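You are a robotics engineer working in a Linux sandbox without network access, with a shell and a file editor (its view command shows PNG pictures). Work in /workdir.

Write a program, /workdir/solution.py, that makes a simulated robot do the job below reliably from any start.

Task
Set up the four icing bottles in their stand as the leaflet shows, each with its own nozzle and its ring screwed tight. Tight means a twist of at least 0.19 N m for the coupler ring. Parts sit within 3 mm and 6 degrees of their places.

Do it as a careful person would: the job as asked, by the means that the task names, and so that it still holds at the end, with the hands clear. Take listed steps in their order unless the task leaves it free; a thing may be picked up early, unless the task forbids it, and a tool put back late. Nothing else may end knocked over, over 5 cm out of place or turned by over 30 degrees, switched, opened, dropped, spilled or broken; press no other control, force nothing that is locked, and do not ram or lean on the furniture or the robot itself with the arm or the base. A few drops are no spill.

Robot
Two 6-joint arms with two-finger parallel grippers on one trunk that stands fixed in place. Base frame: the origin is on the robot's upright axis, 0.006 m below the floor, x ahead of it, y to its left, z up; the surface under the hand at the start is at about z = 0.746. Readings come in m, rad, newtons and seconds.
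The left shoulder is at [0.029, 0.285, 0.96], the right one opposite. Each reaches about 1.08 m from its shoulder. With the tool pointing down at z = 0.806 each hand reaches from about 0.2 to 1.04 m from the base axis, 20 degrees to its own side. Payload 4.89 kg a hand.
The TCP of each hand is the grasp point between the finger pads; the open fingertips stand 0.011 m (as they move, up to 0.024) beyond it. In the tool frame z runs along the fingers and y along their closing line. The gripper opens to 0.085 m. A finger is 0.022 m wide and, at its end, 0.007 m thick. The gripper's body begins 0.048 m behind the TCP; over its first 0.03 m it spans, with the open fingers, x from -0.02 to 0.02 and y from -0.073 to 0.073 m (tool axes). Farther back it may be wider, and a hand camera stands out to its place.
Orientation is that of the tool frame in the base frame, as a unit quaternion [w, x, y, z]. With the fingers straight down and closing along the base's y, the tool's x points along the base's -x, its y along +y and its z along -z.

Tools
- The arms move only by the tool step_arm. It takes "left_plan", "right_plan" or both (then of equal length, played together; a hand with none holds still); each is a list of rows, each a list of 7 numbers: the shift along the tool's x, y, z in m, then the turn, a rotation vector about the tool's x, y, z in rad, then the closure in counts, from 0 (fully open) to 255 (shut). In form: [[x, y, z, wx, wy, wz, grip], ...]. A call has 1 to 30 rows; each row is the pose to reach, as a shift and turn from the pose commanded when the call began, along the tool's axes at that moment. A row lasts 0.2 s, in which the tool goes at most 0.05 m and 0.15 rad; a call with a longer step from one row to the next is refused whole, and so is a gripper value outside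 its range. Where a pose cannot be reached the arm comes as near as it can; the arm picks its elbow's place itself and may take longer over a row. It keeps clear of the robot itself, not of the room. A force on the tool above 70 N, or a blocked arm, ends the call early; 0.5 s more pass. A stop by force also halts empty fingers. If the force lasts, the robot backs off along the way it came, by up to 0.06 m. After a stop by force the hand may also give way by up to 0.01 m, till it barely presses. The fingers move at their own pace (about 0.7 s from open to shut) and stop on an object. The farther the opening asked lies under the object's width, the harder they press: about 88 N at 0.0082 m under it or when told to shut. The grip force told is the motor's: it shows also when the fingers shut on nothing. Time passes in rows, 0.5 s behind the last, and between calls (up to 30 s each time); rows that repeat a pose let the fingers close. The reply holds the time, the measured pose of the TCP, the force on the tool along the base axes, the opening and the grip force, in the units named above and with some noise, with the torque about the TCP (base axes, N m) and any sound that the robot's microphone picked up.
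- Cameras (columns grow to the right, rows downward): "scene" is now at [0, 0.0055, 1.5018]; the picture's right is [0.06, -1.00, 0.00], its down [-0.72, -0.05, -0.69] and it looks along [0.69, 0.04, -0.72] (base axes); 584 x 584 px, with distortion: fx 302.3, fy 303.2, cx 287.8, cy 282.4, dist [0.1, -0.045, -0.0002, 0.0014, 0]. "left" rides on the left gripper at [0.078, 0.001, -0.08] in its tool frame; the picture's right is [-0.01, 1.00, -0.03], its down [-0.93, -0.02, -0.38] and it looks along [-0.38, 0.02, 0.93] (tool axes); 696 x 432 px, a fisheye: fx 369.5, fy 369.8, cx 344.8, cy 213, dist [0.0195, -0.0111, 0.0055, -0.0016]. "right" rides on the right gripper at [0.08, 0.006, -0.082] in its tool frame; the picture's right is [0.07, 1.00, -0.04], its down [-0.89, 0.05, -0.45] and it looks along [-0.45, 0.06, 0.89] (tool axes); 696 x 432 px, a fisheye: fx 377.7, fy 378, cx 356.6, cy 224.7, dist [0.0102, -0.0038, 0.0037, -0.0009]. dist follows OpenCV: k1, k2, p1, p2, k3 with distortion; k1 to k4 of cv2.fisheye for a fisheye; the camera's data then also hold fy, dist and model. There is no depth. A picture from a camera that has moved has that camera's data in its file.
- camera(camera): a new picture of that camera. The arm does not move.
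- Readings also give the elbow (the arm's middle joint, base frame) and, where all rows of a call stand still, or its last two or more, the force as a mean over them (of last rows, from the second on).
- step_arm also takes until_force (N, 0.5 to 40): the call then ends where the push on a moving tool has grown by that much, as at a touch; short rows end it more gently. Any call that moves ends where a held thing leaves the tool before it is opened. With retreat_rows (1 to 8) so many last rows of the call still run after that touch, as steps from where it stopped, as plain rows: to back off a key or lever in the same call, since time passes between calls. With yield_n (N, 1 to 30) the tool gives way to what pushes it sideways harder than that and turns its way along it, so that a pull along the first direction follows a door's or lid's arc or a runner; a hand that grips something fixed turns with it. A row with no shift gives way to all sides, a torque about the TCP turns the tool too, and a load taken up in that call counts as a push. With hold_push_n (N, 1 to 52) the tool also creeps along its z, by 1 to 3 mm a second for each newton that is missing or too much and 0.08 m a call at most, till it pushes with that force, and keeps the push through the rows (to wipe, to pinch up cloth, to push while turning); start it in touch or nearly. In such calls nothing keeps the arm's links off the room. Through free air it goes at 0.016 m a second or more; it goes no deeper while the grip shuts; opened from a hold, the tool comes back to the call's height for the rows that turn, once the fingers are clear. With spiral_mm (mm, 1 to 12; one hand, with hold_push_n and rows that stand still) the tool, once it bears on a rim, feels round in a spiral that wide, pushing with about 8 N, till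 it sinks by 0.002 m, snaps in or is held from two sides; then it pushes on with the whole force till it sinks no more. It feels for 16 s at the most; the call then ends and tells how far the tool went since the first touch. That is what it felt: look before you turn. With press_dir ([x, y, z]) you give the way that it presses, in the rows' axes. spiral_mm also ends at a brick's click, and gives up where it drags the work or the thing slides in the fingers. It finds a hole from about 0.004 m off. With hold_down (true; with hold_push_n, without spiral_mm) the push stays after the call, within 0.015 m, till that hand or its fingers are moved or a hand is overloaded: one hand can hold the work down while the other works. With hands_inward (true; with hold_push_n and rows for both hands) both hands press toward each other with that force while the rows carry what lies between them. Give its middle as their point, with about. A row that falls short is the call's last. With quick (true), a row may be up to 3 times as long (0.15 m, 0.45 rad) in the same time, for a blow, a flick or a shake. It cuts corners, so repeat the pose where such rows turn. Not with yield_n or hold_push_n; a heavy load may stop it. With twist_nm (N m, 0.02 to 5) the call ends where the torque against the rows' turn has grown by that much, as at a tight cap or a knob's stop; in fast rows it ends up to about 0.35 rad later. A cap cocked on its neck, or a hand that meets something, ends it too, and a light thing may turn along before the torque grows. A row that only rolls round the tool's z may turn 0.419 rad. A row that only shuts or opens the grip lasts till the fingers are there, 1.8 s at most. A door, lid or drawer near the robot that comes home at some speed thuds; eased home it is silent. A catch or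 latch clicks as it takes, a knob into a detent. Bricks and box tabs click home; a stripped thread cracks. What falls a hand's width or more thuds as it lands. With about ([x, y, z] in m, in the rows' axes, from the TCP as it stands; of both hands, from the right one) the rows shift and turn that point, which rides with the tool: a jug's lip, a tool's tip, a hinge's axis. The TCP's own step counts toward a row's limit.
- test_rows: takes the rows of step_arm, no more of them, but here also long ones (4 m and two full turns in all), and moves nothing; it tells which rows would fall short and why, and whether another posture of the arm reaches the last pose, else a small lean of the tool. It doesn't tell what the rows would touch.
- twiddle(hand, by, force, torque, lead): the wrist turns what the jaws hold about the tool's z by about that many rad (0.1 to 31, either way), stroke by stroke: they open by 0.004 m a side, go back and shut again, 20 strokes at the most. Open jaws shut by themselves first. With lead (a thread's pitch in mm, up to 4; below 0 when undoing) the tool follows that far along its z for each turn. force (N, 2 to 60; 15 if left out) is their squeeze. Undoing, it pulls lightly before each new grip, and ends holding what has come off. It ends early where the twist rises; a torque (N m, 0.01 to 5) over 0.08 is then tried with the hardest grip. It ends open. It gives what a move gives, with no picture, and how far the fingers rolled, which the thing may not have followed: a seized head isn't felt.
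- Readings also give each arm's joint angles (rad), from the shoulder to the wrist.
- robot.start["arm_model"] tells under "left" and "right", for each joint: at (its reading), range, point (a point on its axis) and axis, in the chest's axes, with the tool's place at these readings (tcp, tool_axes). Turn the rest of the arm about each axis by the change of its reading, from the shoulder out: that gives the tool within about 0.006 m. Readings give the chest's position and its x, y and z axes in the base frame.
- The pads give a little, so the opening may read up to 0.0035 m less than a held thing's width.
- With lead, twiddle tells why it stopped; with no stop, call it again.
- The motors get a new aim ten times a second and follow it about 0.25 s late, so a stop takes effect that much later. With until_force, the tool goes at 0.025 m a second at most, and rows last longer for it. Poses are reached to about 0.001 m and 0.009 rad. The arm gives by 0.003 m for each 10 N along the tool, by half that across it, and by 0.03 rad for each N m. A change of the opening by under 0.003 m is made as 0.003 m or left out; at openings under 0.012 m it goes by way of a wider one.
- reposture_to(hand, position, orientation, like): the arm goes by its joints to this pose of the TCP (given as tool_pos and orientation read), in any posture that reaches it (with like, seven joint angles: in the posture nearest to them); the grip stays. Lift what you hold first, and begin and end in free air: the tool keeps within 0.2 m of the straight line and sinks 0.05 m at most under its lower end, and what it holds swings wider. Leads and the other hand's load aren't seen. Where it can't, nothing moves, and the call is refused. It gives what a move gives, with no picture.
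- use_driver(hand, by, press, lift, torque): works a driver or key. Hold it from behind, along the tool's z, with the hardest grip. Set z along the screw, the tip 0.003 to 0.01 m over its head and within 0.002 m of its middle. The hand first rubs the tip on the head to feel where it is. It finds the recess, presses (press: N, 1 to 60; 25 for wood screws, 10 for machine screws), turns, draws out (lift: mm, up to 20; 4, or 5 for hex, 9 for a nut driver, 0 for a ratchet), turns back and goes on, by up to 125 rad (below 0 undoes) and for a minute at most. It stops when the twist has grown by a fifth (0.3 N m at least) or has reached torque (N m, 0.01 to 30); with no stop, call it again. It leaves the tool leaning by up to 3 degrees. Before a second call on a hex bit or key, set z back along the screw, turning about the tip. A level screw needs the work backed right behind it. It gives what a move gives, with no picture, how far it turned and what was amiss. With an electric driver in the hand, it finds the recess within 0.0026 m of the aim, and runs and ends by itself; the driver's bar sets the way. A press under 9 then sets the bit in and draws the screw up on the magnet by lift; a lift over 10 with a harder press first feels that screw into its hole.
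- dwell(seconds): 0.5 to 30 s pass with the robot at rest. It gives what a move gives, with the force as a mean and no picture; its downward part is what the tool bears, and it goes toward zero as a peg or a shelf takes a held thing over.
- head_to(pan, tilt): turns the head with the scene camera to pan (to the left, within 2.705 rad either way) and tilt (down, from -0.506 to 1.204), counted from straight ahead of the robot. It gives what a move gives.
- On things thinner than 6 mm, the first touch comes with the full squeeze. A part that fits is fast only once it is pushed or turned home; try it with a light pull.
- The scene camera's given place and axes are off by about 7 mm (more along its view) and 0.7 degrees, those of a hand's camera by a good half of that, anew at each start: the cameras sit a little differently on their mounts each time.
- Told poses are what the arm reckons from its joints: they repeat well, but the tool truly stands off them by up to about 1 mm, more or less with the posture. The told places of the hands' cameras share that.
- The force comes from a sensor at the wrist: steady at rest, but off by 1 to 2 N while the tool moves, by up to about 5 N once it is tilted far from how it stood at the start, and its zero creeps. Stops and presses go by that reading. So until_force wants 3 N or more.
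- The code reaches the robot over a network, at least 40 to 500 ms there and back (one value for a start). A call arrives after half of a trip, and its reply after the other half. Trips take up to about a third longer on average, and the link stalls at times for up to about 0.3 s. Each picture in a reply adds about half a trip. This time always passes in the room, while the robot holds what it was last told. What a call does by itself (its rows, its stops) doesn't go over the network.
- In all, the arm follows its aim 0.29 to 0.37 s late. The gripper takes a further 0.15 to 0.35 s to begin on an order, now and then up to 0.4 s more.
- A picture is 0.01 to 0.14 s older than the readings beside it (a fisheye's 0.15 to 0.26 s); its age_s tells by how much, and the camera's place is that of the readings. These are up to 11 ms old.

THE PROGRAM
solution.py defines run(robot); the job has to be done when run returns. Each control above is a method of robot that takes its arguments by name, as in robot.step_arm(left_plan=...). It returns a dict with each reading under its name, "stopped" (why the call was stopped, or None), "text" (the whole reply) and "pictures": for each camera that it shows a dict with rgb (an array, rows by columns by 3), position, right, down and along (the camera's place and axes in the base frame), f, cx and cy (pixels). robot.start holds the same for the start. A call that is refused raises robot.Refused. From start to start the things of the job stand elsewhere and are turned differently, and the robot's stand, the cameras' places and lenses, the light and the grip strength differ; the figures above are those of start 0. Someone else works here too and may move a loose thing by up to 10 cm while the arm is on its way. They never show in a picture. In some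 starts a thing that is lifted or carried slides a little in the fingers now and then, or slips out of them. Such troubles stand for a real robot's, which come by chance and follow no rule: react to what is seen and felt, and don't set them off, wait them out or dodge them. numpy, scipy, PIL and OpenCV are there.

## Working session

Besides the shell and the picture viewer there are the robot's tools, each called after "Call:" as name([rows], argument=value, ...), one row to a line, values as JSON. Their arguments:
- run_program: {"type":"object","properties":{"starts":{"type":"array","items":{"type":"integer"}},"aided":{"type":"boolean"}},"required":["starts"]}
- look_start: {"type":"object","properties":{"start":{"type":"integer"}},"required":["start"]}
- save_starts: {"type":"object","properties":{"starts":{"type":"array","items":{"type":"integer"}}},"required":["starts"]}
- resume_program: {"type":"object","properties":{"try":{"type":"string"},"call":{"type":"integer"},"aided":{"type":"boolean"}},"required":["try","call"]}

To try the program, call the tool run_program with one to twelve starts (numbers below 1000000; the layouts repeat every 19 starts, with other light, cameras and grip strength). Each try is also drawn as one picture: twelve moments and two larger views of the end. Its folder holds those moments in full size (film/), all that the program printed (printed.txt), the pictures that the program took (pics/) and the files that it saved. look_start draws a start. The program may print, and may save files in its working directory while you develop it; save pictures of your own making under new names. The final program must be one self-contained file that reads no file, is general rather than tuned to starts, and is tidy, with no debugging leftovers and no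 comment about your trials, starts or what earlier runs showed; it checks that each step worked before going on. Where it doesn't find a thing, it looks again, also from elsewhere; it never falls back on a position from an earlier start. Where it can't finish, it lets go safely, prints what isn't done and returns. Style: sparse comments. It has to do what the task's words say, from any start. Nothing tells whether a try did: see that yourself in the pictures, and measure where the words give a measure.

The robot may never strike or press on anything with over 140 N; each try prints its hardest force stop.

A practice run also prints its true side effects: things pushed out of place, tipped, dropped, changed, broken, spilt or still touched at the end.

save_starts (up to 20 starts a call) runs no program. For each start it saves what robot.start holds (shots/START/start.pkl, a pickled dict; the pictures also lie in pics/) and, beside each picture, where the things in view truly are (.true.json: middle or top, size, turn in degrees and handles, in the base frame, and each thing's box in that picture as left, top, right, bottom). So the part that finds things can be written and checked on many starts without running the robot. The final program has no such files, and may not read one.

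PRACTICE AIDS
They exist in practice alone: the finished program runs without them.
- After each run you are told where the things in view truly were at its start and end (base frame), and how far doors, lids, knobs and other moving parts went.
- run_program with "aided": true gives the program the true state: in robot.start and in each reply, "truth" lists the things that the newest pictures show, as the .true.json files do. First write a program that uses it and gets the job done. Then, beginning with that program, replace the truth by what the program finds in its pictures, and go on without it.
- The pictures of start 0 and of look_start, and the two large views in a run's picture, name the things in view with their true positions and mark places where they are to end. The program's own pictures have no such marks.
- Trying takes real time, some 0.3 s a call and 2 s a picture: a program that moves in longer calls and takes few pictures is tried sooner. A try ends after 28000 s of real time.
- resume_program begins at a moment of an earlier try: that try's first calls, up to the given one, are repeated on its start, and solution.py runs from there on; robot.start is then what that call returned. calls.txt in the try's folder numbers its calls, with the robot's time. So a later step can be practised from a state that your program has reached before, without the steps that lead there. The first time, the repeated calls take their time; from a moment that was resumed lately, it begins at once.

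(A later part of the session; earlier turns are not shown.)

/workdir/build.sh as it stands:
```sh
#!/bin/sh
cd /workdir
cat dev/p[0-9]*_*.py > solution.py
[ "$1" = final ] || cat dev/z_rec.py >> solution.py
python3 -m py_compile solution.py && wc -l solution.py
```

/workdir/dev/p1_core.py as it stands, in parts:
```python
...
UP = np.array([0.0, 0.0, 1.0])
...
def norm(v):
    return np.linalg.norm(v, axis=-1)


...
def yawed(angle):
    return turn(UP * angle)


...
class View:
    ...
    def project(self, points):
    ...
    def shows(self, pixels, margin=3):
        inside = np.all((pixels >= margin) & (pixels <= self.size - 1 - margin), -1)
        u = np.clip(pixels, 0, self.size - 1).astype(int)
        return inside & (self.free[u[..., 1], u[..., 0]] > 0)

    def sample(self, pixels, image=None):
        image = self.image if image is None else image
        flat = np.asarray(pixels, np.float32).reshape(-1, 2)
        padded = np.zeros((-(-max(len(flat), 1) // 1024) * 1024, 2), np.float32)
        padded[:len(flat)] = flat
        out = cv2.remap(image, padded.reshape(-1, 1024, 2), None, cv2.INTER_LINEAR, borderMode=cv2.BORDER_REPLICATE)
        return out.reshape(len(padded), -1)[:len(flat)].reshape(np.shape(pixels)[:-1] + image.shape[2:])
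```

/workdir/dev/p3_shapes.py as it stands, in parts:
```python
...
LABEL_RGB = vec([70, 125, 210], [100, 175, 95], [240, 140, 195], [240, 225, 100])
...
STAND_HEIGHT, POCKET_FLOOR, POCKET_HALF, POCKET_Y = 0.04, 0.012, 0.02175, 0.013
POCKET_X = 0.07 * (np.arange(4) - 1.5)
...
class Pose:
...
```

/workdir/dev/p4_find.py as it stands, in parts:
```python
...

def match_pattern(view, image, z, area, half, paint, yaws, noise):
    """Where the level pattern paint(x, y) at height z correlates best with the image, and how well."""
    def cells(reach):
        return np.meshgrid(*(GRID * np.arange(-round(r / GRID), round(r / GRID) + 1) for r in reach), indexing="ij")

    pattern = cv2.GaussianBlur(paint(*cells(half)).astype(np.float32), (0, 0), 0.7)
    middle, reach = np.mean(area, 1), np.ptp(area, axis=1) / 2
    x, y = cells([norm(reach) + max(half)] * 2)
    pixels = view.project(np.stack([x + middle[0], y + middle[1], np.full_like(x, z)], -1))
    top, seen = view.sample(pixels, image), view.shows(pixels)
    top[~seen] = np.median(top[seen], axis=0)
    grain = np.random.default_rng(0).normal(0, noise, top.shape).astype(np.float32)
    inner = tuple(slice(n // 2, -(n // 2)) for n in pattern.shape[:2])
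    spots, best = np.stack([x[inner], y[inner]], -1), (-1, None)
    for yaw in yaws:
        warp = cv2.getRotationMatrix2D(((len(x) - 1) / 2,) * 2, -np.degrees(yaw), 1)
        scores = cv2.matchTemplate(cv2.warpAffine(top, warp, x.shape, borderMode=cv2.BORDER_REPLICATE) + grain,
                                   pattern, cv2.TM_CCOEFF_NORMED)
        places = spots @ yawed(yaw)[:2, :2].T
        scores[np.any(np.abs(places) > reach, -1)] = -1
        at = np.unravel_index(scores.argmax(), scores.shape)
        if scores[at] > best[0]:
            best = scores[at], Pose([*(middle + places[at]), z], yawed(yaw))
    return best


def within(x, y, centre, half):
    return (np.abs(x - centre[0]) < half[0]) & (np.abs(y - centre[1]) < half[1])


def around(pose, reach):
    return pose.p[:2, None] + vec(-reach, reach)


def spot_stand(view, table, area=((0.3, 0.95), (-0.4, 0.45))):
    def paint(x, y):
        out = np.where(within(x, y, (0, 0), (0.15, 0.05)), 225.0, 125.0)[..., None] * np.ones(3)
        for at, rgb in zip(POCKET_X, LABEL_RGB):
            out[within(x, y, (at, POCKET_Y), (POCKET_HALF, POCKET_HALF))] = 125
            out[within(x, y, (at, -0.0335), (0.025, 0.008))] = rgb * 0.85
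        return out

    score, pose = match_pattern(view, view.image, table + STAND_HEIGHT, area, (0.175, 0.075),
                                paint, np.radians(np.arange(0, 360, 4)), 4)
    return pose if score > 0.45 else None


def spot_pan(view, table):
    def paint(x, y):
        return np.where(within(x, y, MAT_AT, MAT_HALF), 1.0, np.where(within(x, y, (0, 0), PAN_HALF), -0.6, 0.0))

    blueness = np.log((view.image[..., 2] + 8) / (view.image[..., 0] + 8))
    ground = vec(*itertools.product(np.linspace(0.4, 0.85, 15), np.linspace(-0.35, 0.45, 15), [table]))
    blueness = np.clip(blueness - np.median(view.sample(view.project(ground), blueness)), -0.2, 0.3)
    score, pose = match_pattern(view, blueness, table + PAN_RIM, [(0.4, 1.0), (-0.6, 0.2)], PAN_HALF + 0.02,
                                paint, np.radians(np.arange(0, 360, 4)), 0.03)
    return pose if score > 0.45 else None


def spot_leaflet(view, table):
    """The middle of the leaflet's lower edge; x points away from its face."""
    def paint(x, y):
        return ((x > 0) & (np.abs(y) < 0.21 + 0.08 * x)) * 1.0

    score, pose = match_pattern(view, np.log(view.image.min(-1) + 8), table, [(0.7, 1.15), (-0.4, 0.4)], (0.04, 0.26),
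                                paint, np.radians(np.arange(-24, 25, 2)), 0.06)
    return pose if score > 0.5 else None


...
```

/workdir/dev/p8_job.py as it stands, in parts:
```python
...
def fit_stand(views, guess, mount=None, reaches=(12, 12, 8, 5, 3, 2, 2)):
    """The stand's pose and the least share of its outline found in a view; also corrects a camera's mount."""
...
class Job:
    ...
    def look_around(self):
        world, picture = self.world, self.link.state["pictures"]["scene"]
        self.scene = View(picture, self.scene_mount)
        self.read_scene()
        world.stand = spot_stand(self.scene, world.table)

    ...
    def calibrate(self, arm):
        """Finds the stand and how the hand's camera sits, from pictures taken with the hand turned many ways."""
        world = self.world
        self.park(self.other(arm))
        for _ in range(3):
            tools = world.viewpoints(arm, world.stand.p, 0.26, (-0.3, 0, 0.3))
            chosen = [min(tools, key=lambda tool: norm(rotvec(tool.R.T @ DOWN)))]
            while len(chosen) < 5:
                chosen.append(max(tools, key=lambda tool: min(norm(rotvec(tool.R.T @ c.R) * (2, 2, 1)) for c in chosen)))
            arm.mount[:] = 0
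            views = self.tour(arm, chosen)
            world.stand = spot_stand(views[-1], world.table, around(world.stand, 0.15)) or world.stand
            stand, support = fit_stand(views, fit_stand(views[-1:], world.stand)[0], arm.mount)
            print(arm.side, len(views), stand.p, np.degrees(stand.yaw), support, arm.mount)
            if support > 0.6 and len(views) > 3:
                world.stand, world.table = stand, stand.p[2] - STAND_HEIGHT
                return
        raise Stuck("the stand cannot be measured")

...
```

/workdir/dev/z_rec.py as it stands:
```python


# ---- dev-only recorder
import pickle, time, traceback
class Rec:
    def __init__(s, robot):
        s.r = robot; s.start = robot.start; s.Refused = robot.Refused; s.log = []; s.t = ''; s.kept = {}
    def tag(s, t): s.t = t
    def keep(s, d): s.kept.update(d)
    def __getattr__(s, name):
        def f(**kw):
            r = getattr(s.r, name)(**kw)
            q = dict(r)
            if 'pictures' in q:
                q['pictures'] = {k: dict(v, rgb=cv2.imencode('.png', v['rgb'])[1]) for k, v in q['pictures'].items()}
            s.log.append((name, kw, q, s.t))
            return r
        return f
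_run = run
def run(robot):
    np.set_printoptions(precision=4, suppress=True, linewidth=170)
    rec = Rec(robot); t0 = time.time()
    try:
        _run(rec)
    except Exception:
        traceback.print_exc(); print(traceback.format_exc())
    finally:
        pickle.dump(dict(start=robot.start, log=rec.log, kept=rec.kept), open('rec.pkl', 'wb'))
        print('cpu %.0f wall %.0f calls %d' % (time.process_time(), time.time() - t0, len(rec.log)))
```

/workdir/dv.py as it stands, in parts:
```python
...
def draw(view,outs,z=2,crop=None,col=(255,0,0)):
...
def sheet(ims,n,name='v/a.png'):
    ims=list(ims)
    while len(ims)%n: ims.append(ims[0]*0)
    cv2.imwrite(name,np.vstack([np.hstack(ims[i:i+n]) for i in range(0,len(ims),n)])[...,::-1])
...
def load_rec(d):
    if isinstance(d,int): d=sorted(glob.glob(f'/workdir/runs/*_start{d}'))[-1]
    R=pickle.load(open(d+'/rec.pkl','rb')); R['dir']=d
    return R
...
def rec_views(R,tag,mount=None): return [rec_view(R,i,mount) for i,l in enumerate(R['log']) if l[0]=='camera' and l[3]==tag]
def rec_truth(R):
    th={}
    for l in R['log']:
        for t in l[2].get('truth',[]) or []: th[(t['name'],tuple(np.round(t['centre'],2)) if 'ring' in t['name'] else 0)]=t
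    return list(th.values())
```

View /workdir/v/a.png

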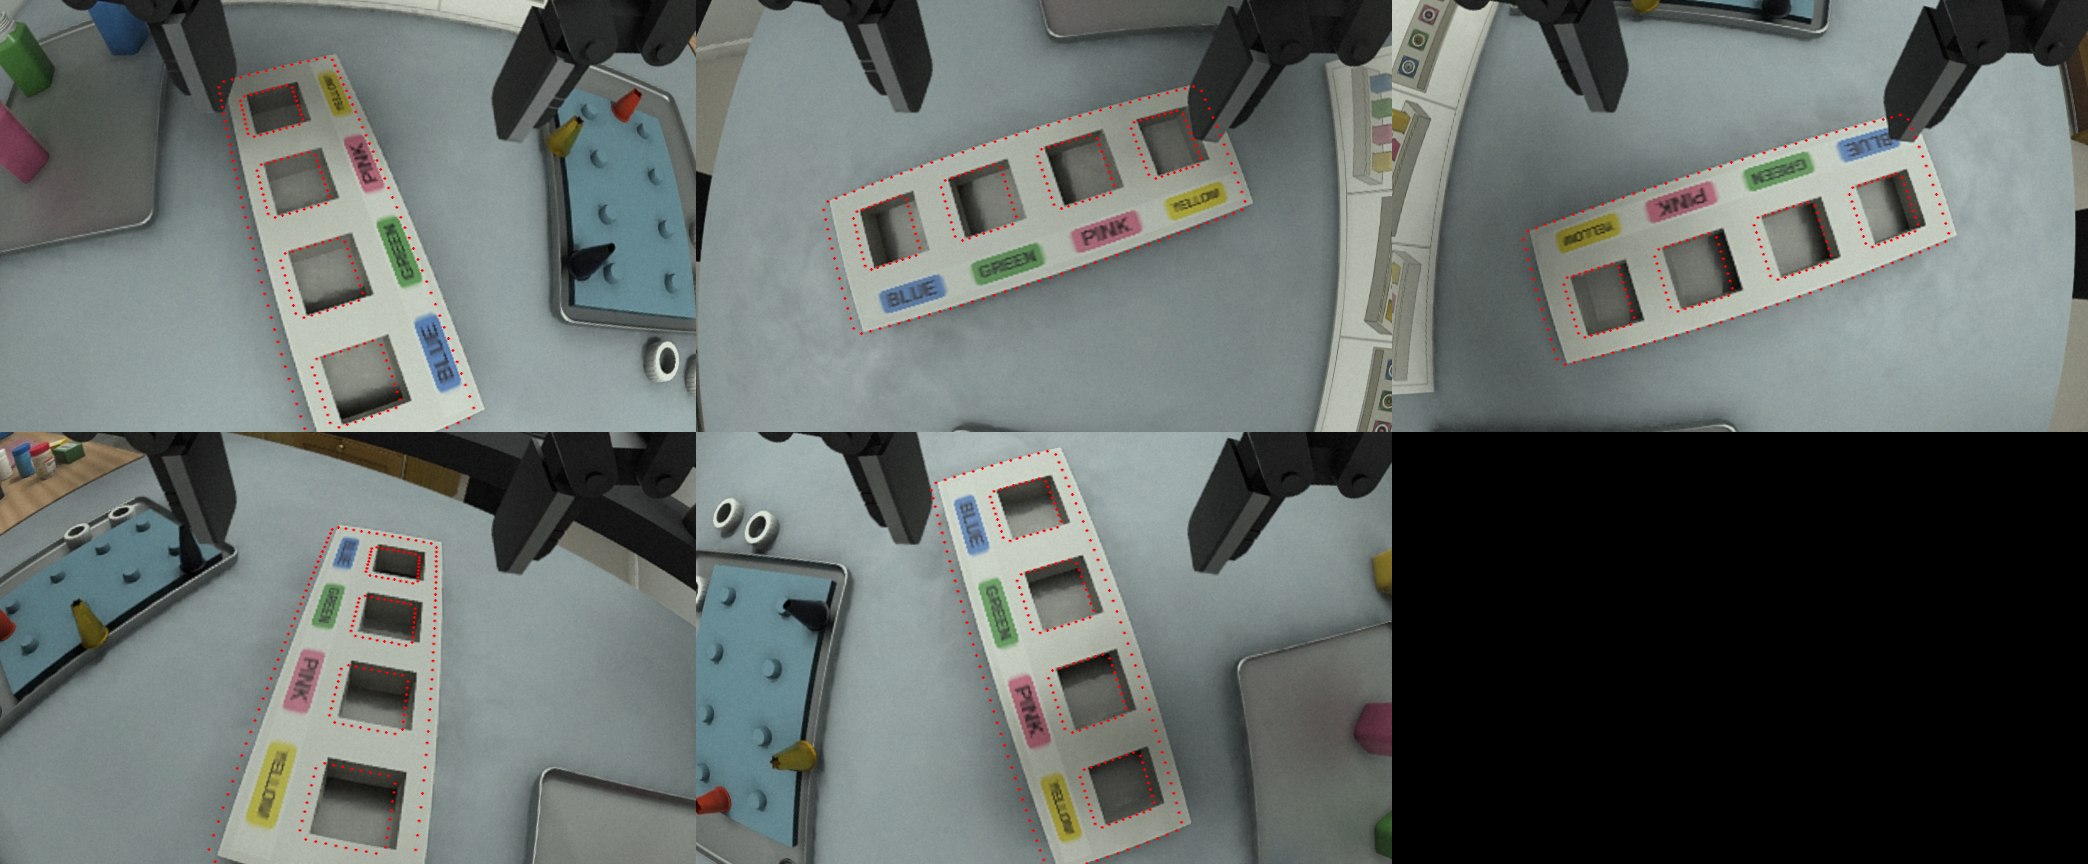

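```bash
cd /workdir && python3 - <<'E'
p='dev/p4_find.py'; s=open(p).read()
s=s.replace('''def match_pattern(view, image, z, area, half, paint, yaws, noise):
    """Where the level pattern paint(x, y) at height z correlates best with the image, and how well."""''','''def match_pattern(views, images, z, area, half, paint, yaws, noise):
    """Where the level pattern paint(x, y) at height z correlates best with the views' images, and how well."""''')
s=s.replace('''    pixels = view.project(np.stack([x + middle[0], y + middle[1], np.full_like(x, z)], -1))
    top, seen = view.sample(pixels, image), view.shows(pixels)
    top[~seen] = np.median(top[seen], axis=0)
''','''    top, seen = 0, 0
    for view, image in zip(views, images):
        pixels = view.project(np.stack([x + middle[0], y + middle[1], np.full_like(x, z)], -1))
        shown = view.shows(pixels)[..., None].astype(np.float32)
        top, seen = top + shown * np.atleast_3d(view.sample(pixels, image)), seen + shown
    if not np.any(seen):
        return -1, None
    top = np.where(seen > 0, top / np.maximum(seen, 1), np.median((top / np.maximum(seen, 1))[seen[..., 0] > 0], axis=0))
''')
s=s.replace('''cv2.matchTemplate(cv2.warpAffine(top, warp, x.shape, borderMode=cv2.BORDER_REPLICATE) + grain,
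                                   pattern, cv2.TM_CCOEFF_NORMED)''','''cv2.matchTemplate(np.atleast_3d(cv2.warpAffine(top, warp, x.shape, borderMode=cv2.BORDER_REPLICATE))
                                   + grain, pattern, cv2.TM_CCOEFF_NORMED)''')
s=s.replace('def spot_stand(view, table,','def spot_stand(views, table,')
s=s.replace('match_pattern(view, view.image, table + STAND_HEIGHT, area, (0.175, 0.075),\n                                paint,','match_pattern(views, [view.image for view in views], table + STAND_HEIGHT, area, (0.175, 0.075),\n                                paint,')
s=s.replace('match_pattern(view, blueness,','match_pattern([view], [blueness],')
s=s.replace('match_pattern(view, np.log(view.image.min(-1) + 8),','match_pattern([view], [np.log(view.image.min(-1) + 8)],')
open(p,'w').write(s)
p='dev/p8_job.py'; s=open(p).read()
s=s.replace('spot_stand(self.scene,','spot_stand([self.scene],').replace('spot_stand(views[-1],','spot_stand(views,').replace('fit_stand(views, fit_stand(views[-1:], world.stand)[0], arm.mount)','fit_stand(views, world.stand, arm.mount)').replace('support > 0.6','support > 0.85')
open(p,'w').write(s)
E
cat > t4.py <<'E'
from dv import *
for d in sorted(glob.glob('runs/00[89]_*')):
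    R=load_rec(d); T={t['name']:t for t in rec_truth(R)}; t=T['bottle stand']
    out=[]
    for tag in ('calL','calR'):
        m=np.zeros(6); V=rec_views(R,tag,m)
        st=Pose(t['centre'],yawed(0))
        p=spot_stand(V,0.742,around(st,.15)); q,s=fit_stand(V,p,m)
        out+=[((p.p-st.p)[:2]*1000).round(),((q.p-st.p-.02*UP)*1000).round(1),s.round(2)]
    print(d,*out)
R=load_rec(41)
sheet([draw(v,[],1) for v in rec_views(R,'pan')[:6]],3)
sheet([draw(v,[],1) for v in rec_views(R,'bottles')[:6]],3,'v/b.png')
E
python3 t4.py; ./build.sh
```

```text
runs/008_start2 [0. 0.] [ 0.6 -0.2  0.4] 0.95 [-1.  4.] [-0.4 -0.1  0.4] 1.0
runs/008_start4 [0. 0.] [ 0.2 -1.  -0. ] 1.0 [0. 0.] [ 0.1 -0.8 -0.5] 1.0
runs/009_start38 [0. 0.] [ 1.1 -0.2 -0.1] 1.0 [ 0. -4.] [ 1.2 -0.1  0.2] 1.0
runs/009_start39 [0. 0.] [-0.8  0.3 -0.4] 1.0 [-3. -3.] [-0.5 -0.2 -0.5] 1.0
runs/009_start41 [-4.  0.] [0.6 0.4 0.5] 0.99 [-0. -4.] [0.  0.1 0.3] 1.0
runs/009_start43 [0. 0.] [-0.6  0.2 -0.5] 1.0 [0. 0.] [-0.3  0.3 -0.1] 1.0
runs/009_start44 [ 0. -0.] [ 0.5  0.3 -0.3] 1.0 [ 0. -0.] [ 0.3  0.1 -0.8] 1.0
runs/009_start45 [ 0. -0.] [0.5 0.2 0.3] 1.0 [-1.  4.] [0.1 0.6 0.1] 1.0
runs/009_start46 [-4. -1.] [0.3 0.4 0.1] 1.0 [0. 0.] [-0.6  0.4 -0.5] 1.0
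runs/009_start47 [0. 0.] [-0.   0.5  0.4] 1.0 [0. 0.] [0.2 0.5 0.3] 1.0
runs/009_start48 [-4.  1.] [-0.5  0.8  0.6] 0.99 [0. 0.] [-0.7  0.7  0.5] 0.98
runs/009_start49 [0. 0.] [ 0.3 -0.1  0.3] 1.0 [0. 0.] [ 1.3 -1.  -0.2] 1.0
917 solution.pyTraceback (most recent call last):
  File "/workdir/t4.py", line 8, in <module>
    p=spot_stand(V,0.742,around(st,.15)); q,s=fit_stand(V,p,m)
                                              ~~~~~~~~~^^^^^^^
  File "<string>", line 18, in fit_stand
AttributeError: 'NoneType' object has no attribute 'p'
```

View /workdir/v/a.png

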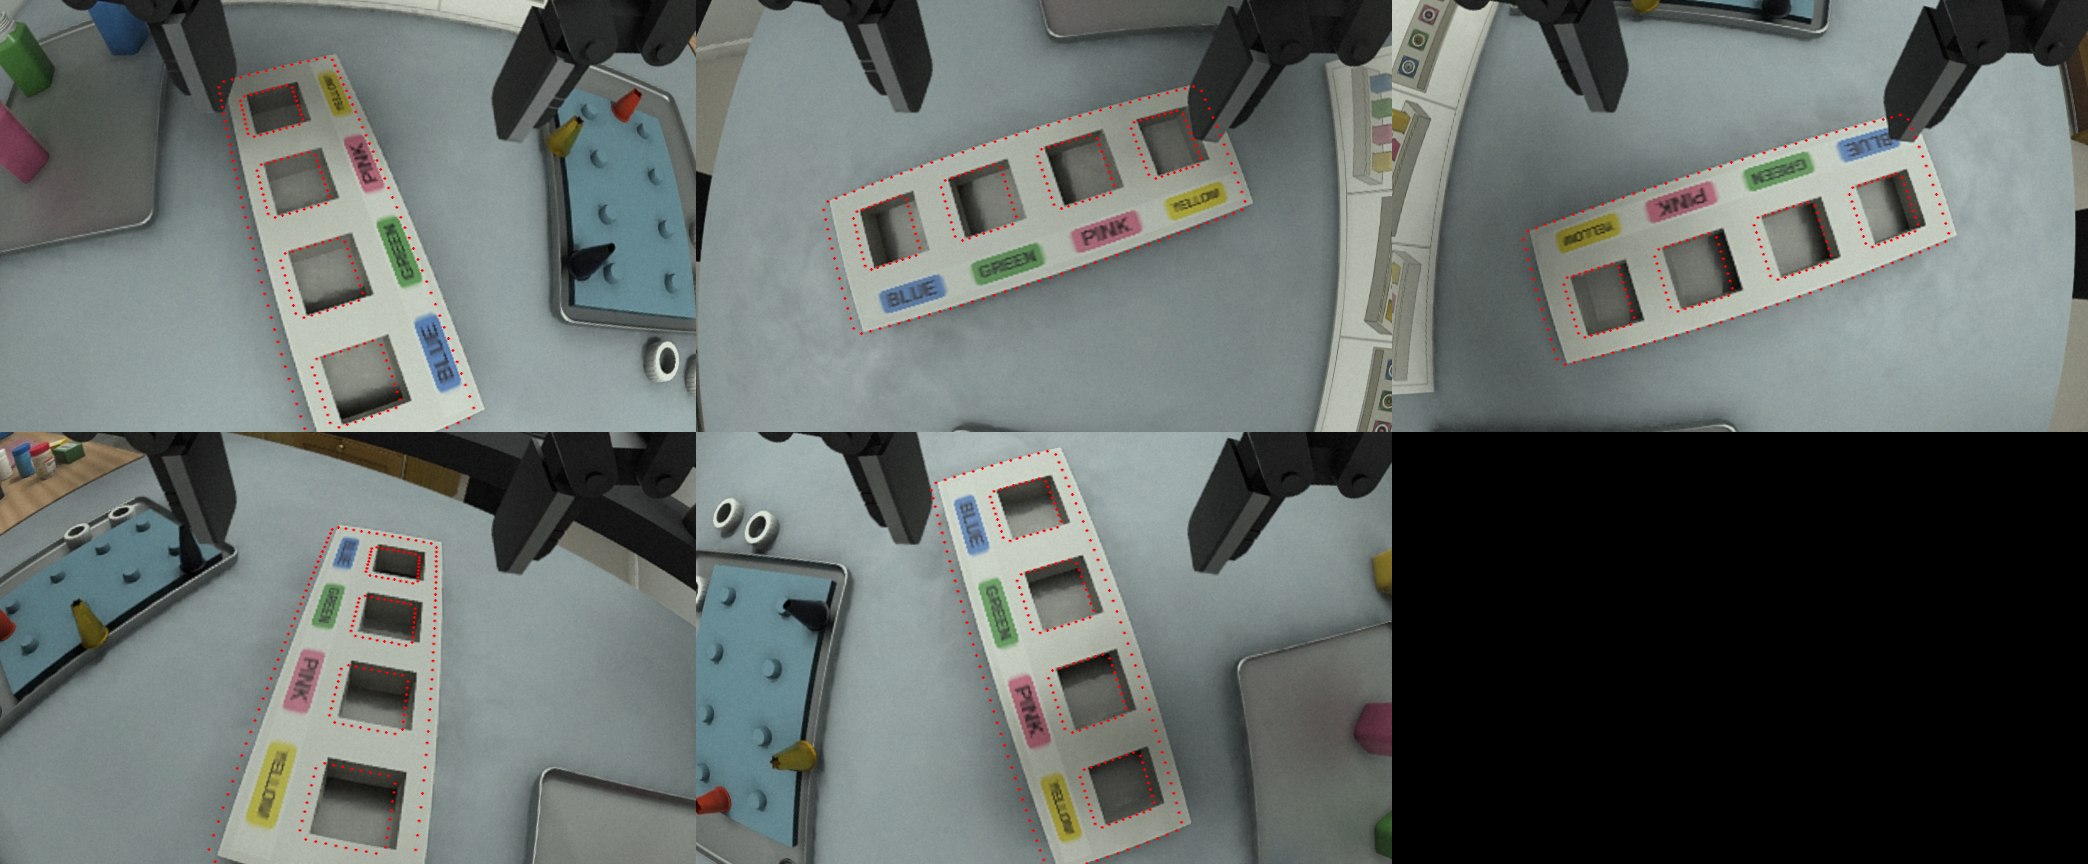

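View /workdir/v/b.png

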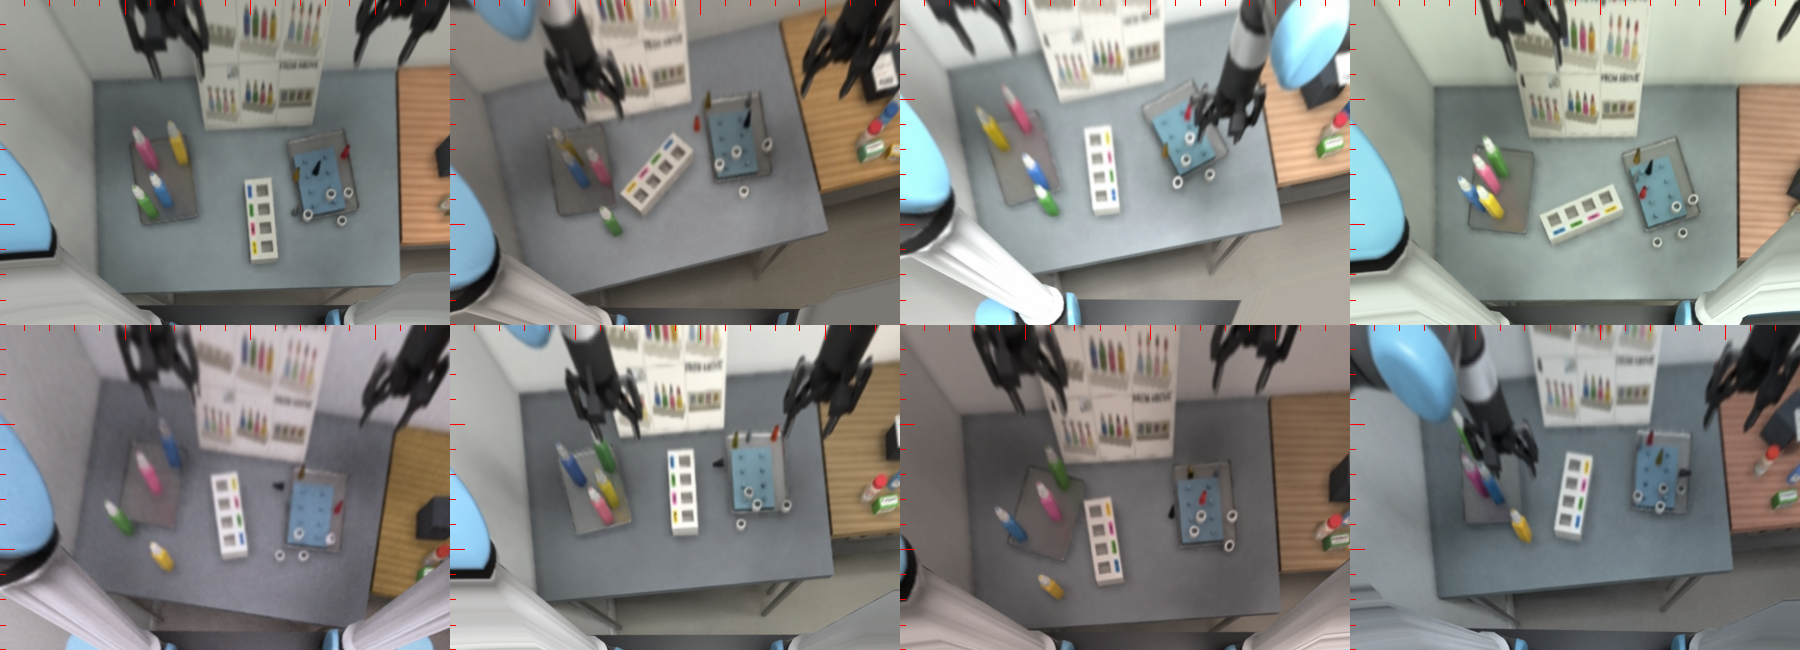

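```bash
cd /workdir && cat > t4.py <<'E'
from dv import *
def sp(views,area,tab,pk,lab):
    def paint(x, y):
        out = np.where(within(x, y, (0, 0), (0.15, 0.05)), 225.0, tab)[..., None] * np.ones(3)
        for at, rgb in zip(POCKET_X, LABEL_RGB):
            out[within(x, y, (at, POCKET_Y), (POCKET_HALF, POCKET_HALF))] = pk
            out[within(x, y, (at, -0.0335), (0.025, 0.008))] = rgb * lab
        return out
    return match_pattern(views, [v.image for v in views], .742 + STAND_HEIGHT, area, (0.175, 0.075), paint, np.radians(np.arange(0, 360, 4)), 4)
for d in sorted(glob.glob('runs/00[89]_*'))[2:]:
    R=load_rec(d); T={t['name']:t for t in rec_truth(R)}; t=T['bottle stand']
    out=[]
    for tag in ('calL','calR'):
        m=np.zeros(6); V=rec_views(R,tag,m)
        st=Pose(t['centre'],yawed(0))
        for a in ((125,125,.85),(155,125,.85)):
            s,p=sp(V,around(st,.15),*a)
            out+=['%.2f %3.0f |'%(s,norm((p.p-st.p)[:2]*1000))]
    print(d,*out, V[0].rgb.reshape(-1,3).mean(0).round())
R=load_rec(41)
sheet([draw(v,[],1) for v in rec_views(R,'pan')[:6]],3)
sheet([draw(v,[],1) for v in rec_views(R,'bottles')[:3]],3,'v/b.png')
E
python3 t4.py
```

```text
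runs/009_start38 0.82   0 | 0.81   0 | 0.79   4 | 0.78   4 | [158. 158. 161.]
runs/009_start39 0.89   0 | 0.84   0 | 0.83   4 | 0.79   4 | [110. 110. 105.]
runs/009_start41 0.66   4 | 0.67   4 | 0.68   4 | 0.71   4 | [144. 158. 162.]
runs/009_start43 0.91   0 | 0.86   0 | 0.87   0 | 0.82   0 | [120. 122. 123.]
runs/009_start44 0.68   0 | 0.72   0 | 0.61   0 | 0.65   0 | [163. 161. 156.]
runs/009_start45 0.75   0 | 0.80   0 | 0.61   4 | 0.65   4 | [168. 166. 185.]
runs/009_start46 0.72   4 | 0.73   4 | 0.80   0 | 0.83   0 | [138. 143. 153.]
runs/009_start47 0.86   0 | 0.85   0 | 0.93   0 | 0.92   0 | [148. 154. 155.]
runs/009_start48 0.69   4 | 0.73   4 | 0.64   0 | 0.69   0 | [180. 179. 183.]
runs/009_start49 0.78   0 | 0.83   0 | 0.73   0 | 0.78   0 | [154. 144. 148.]
runs/009_start50 0.53   6 | 0.62   6 | 0.40  76 | 0.52   4 | [141. 148. 155.]
runs/009_start51 0.73   4 | 0.77   4 | 0.69   6 | 0.73   6 | [155. 140. 133.]
```

```bash
cd /workdir && sed -i 's/225.0, 125.0)/225.0, 160.0)/; 0,/return pose if score > 0.45 else None/s//return pose if score > 0.35 else None/' dev/p4_find.py && ./build.sh
```

```text
917 solution.py
```

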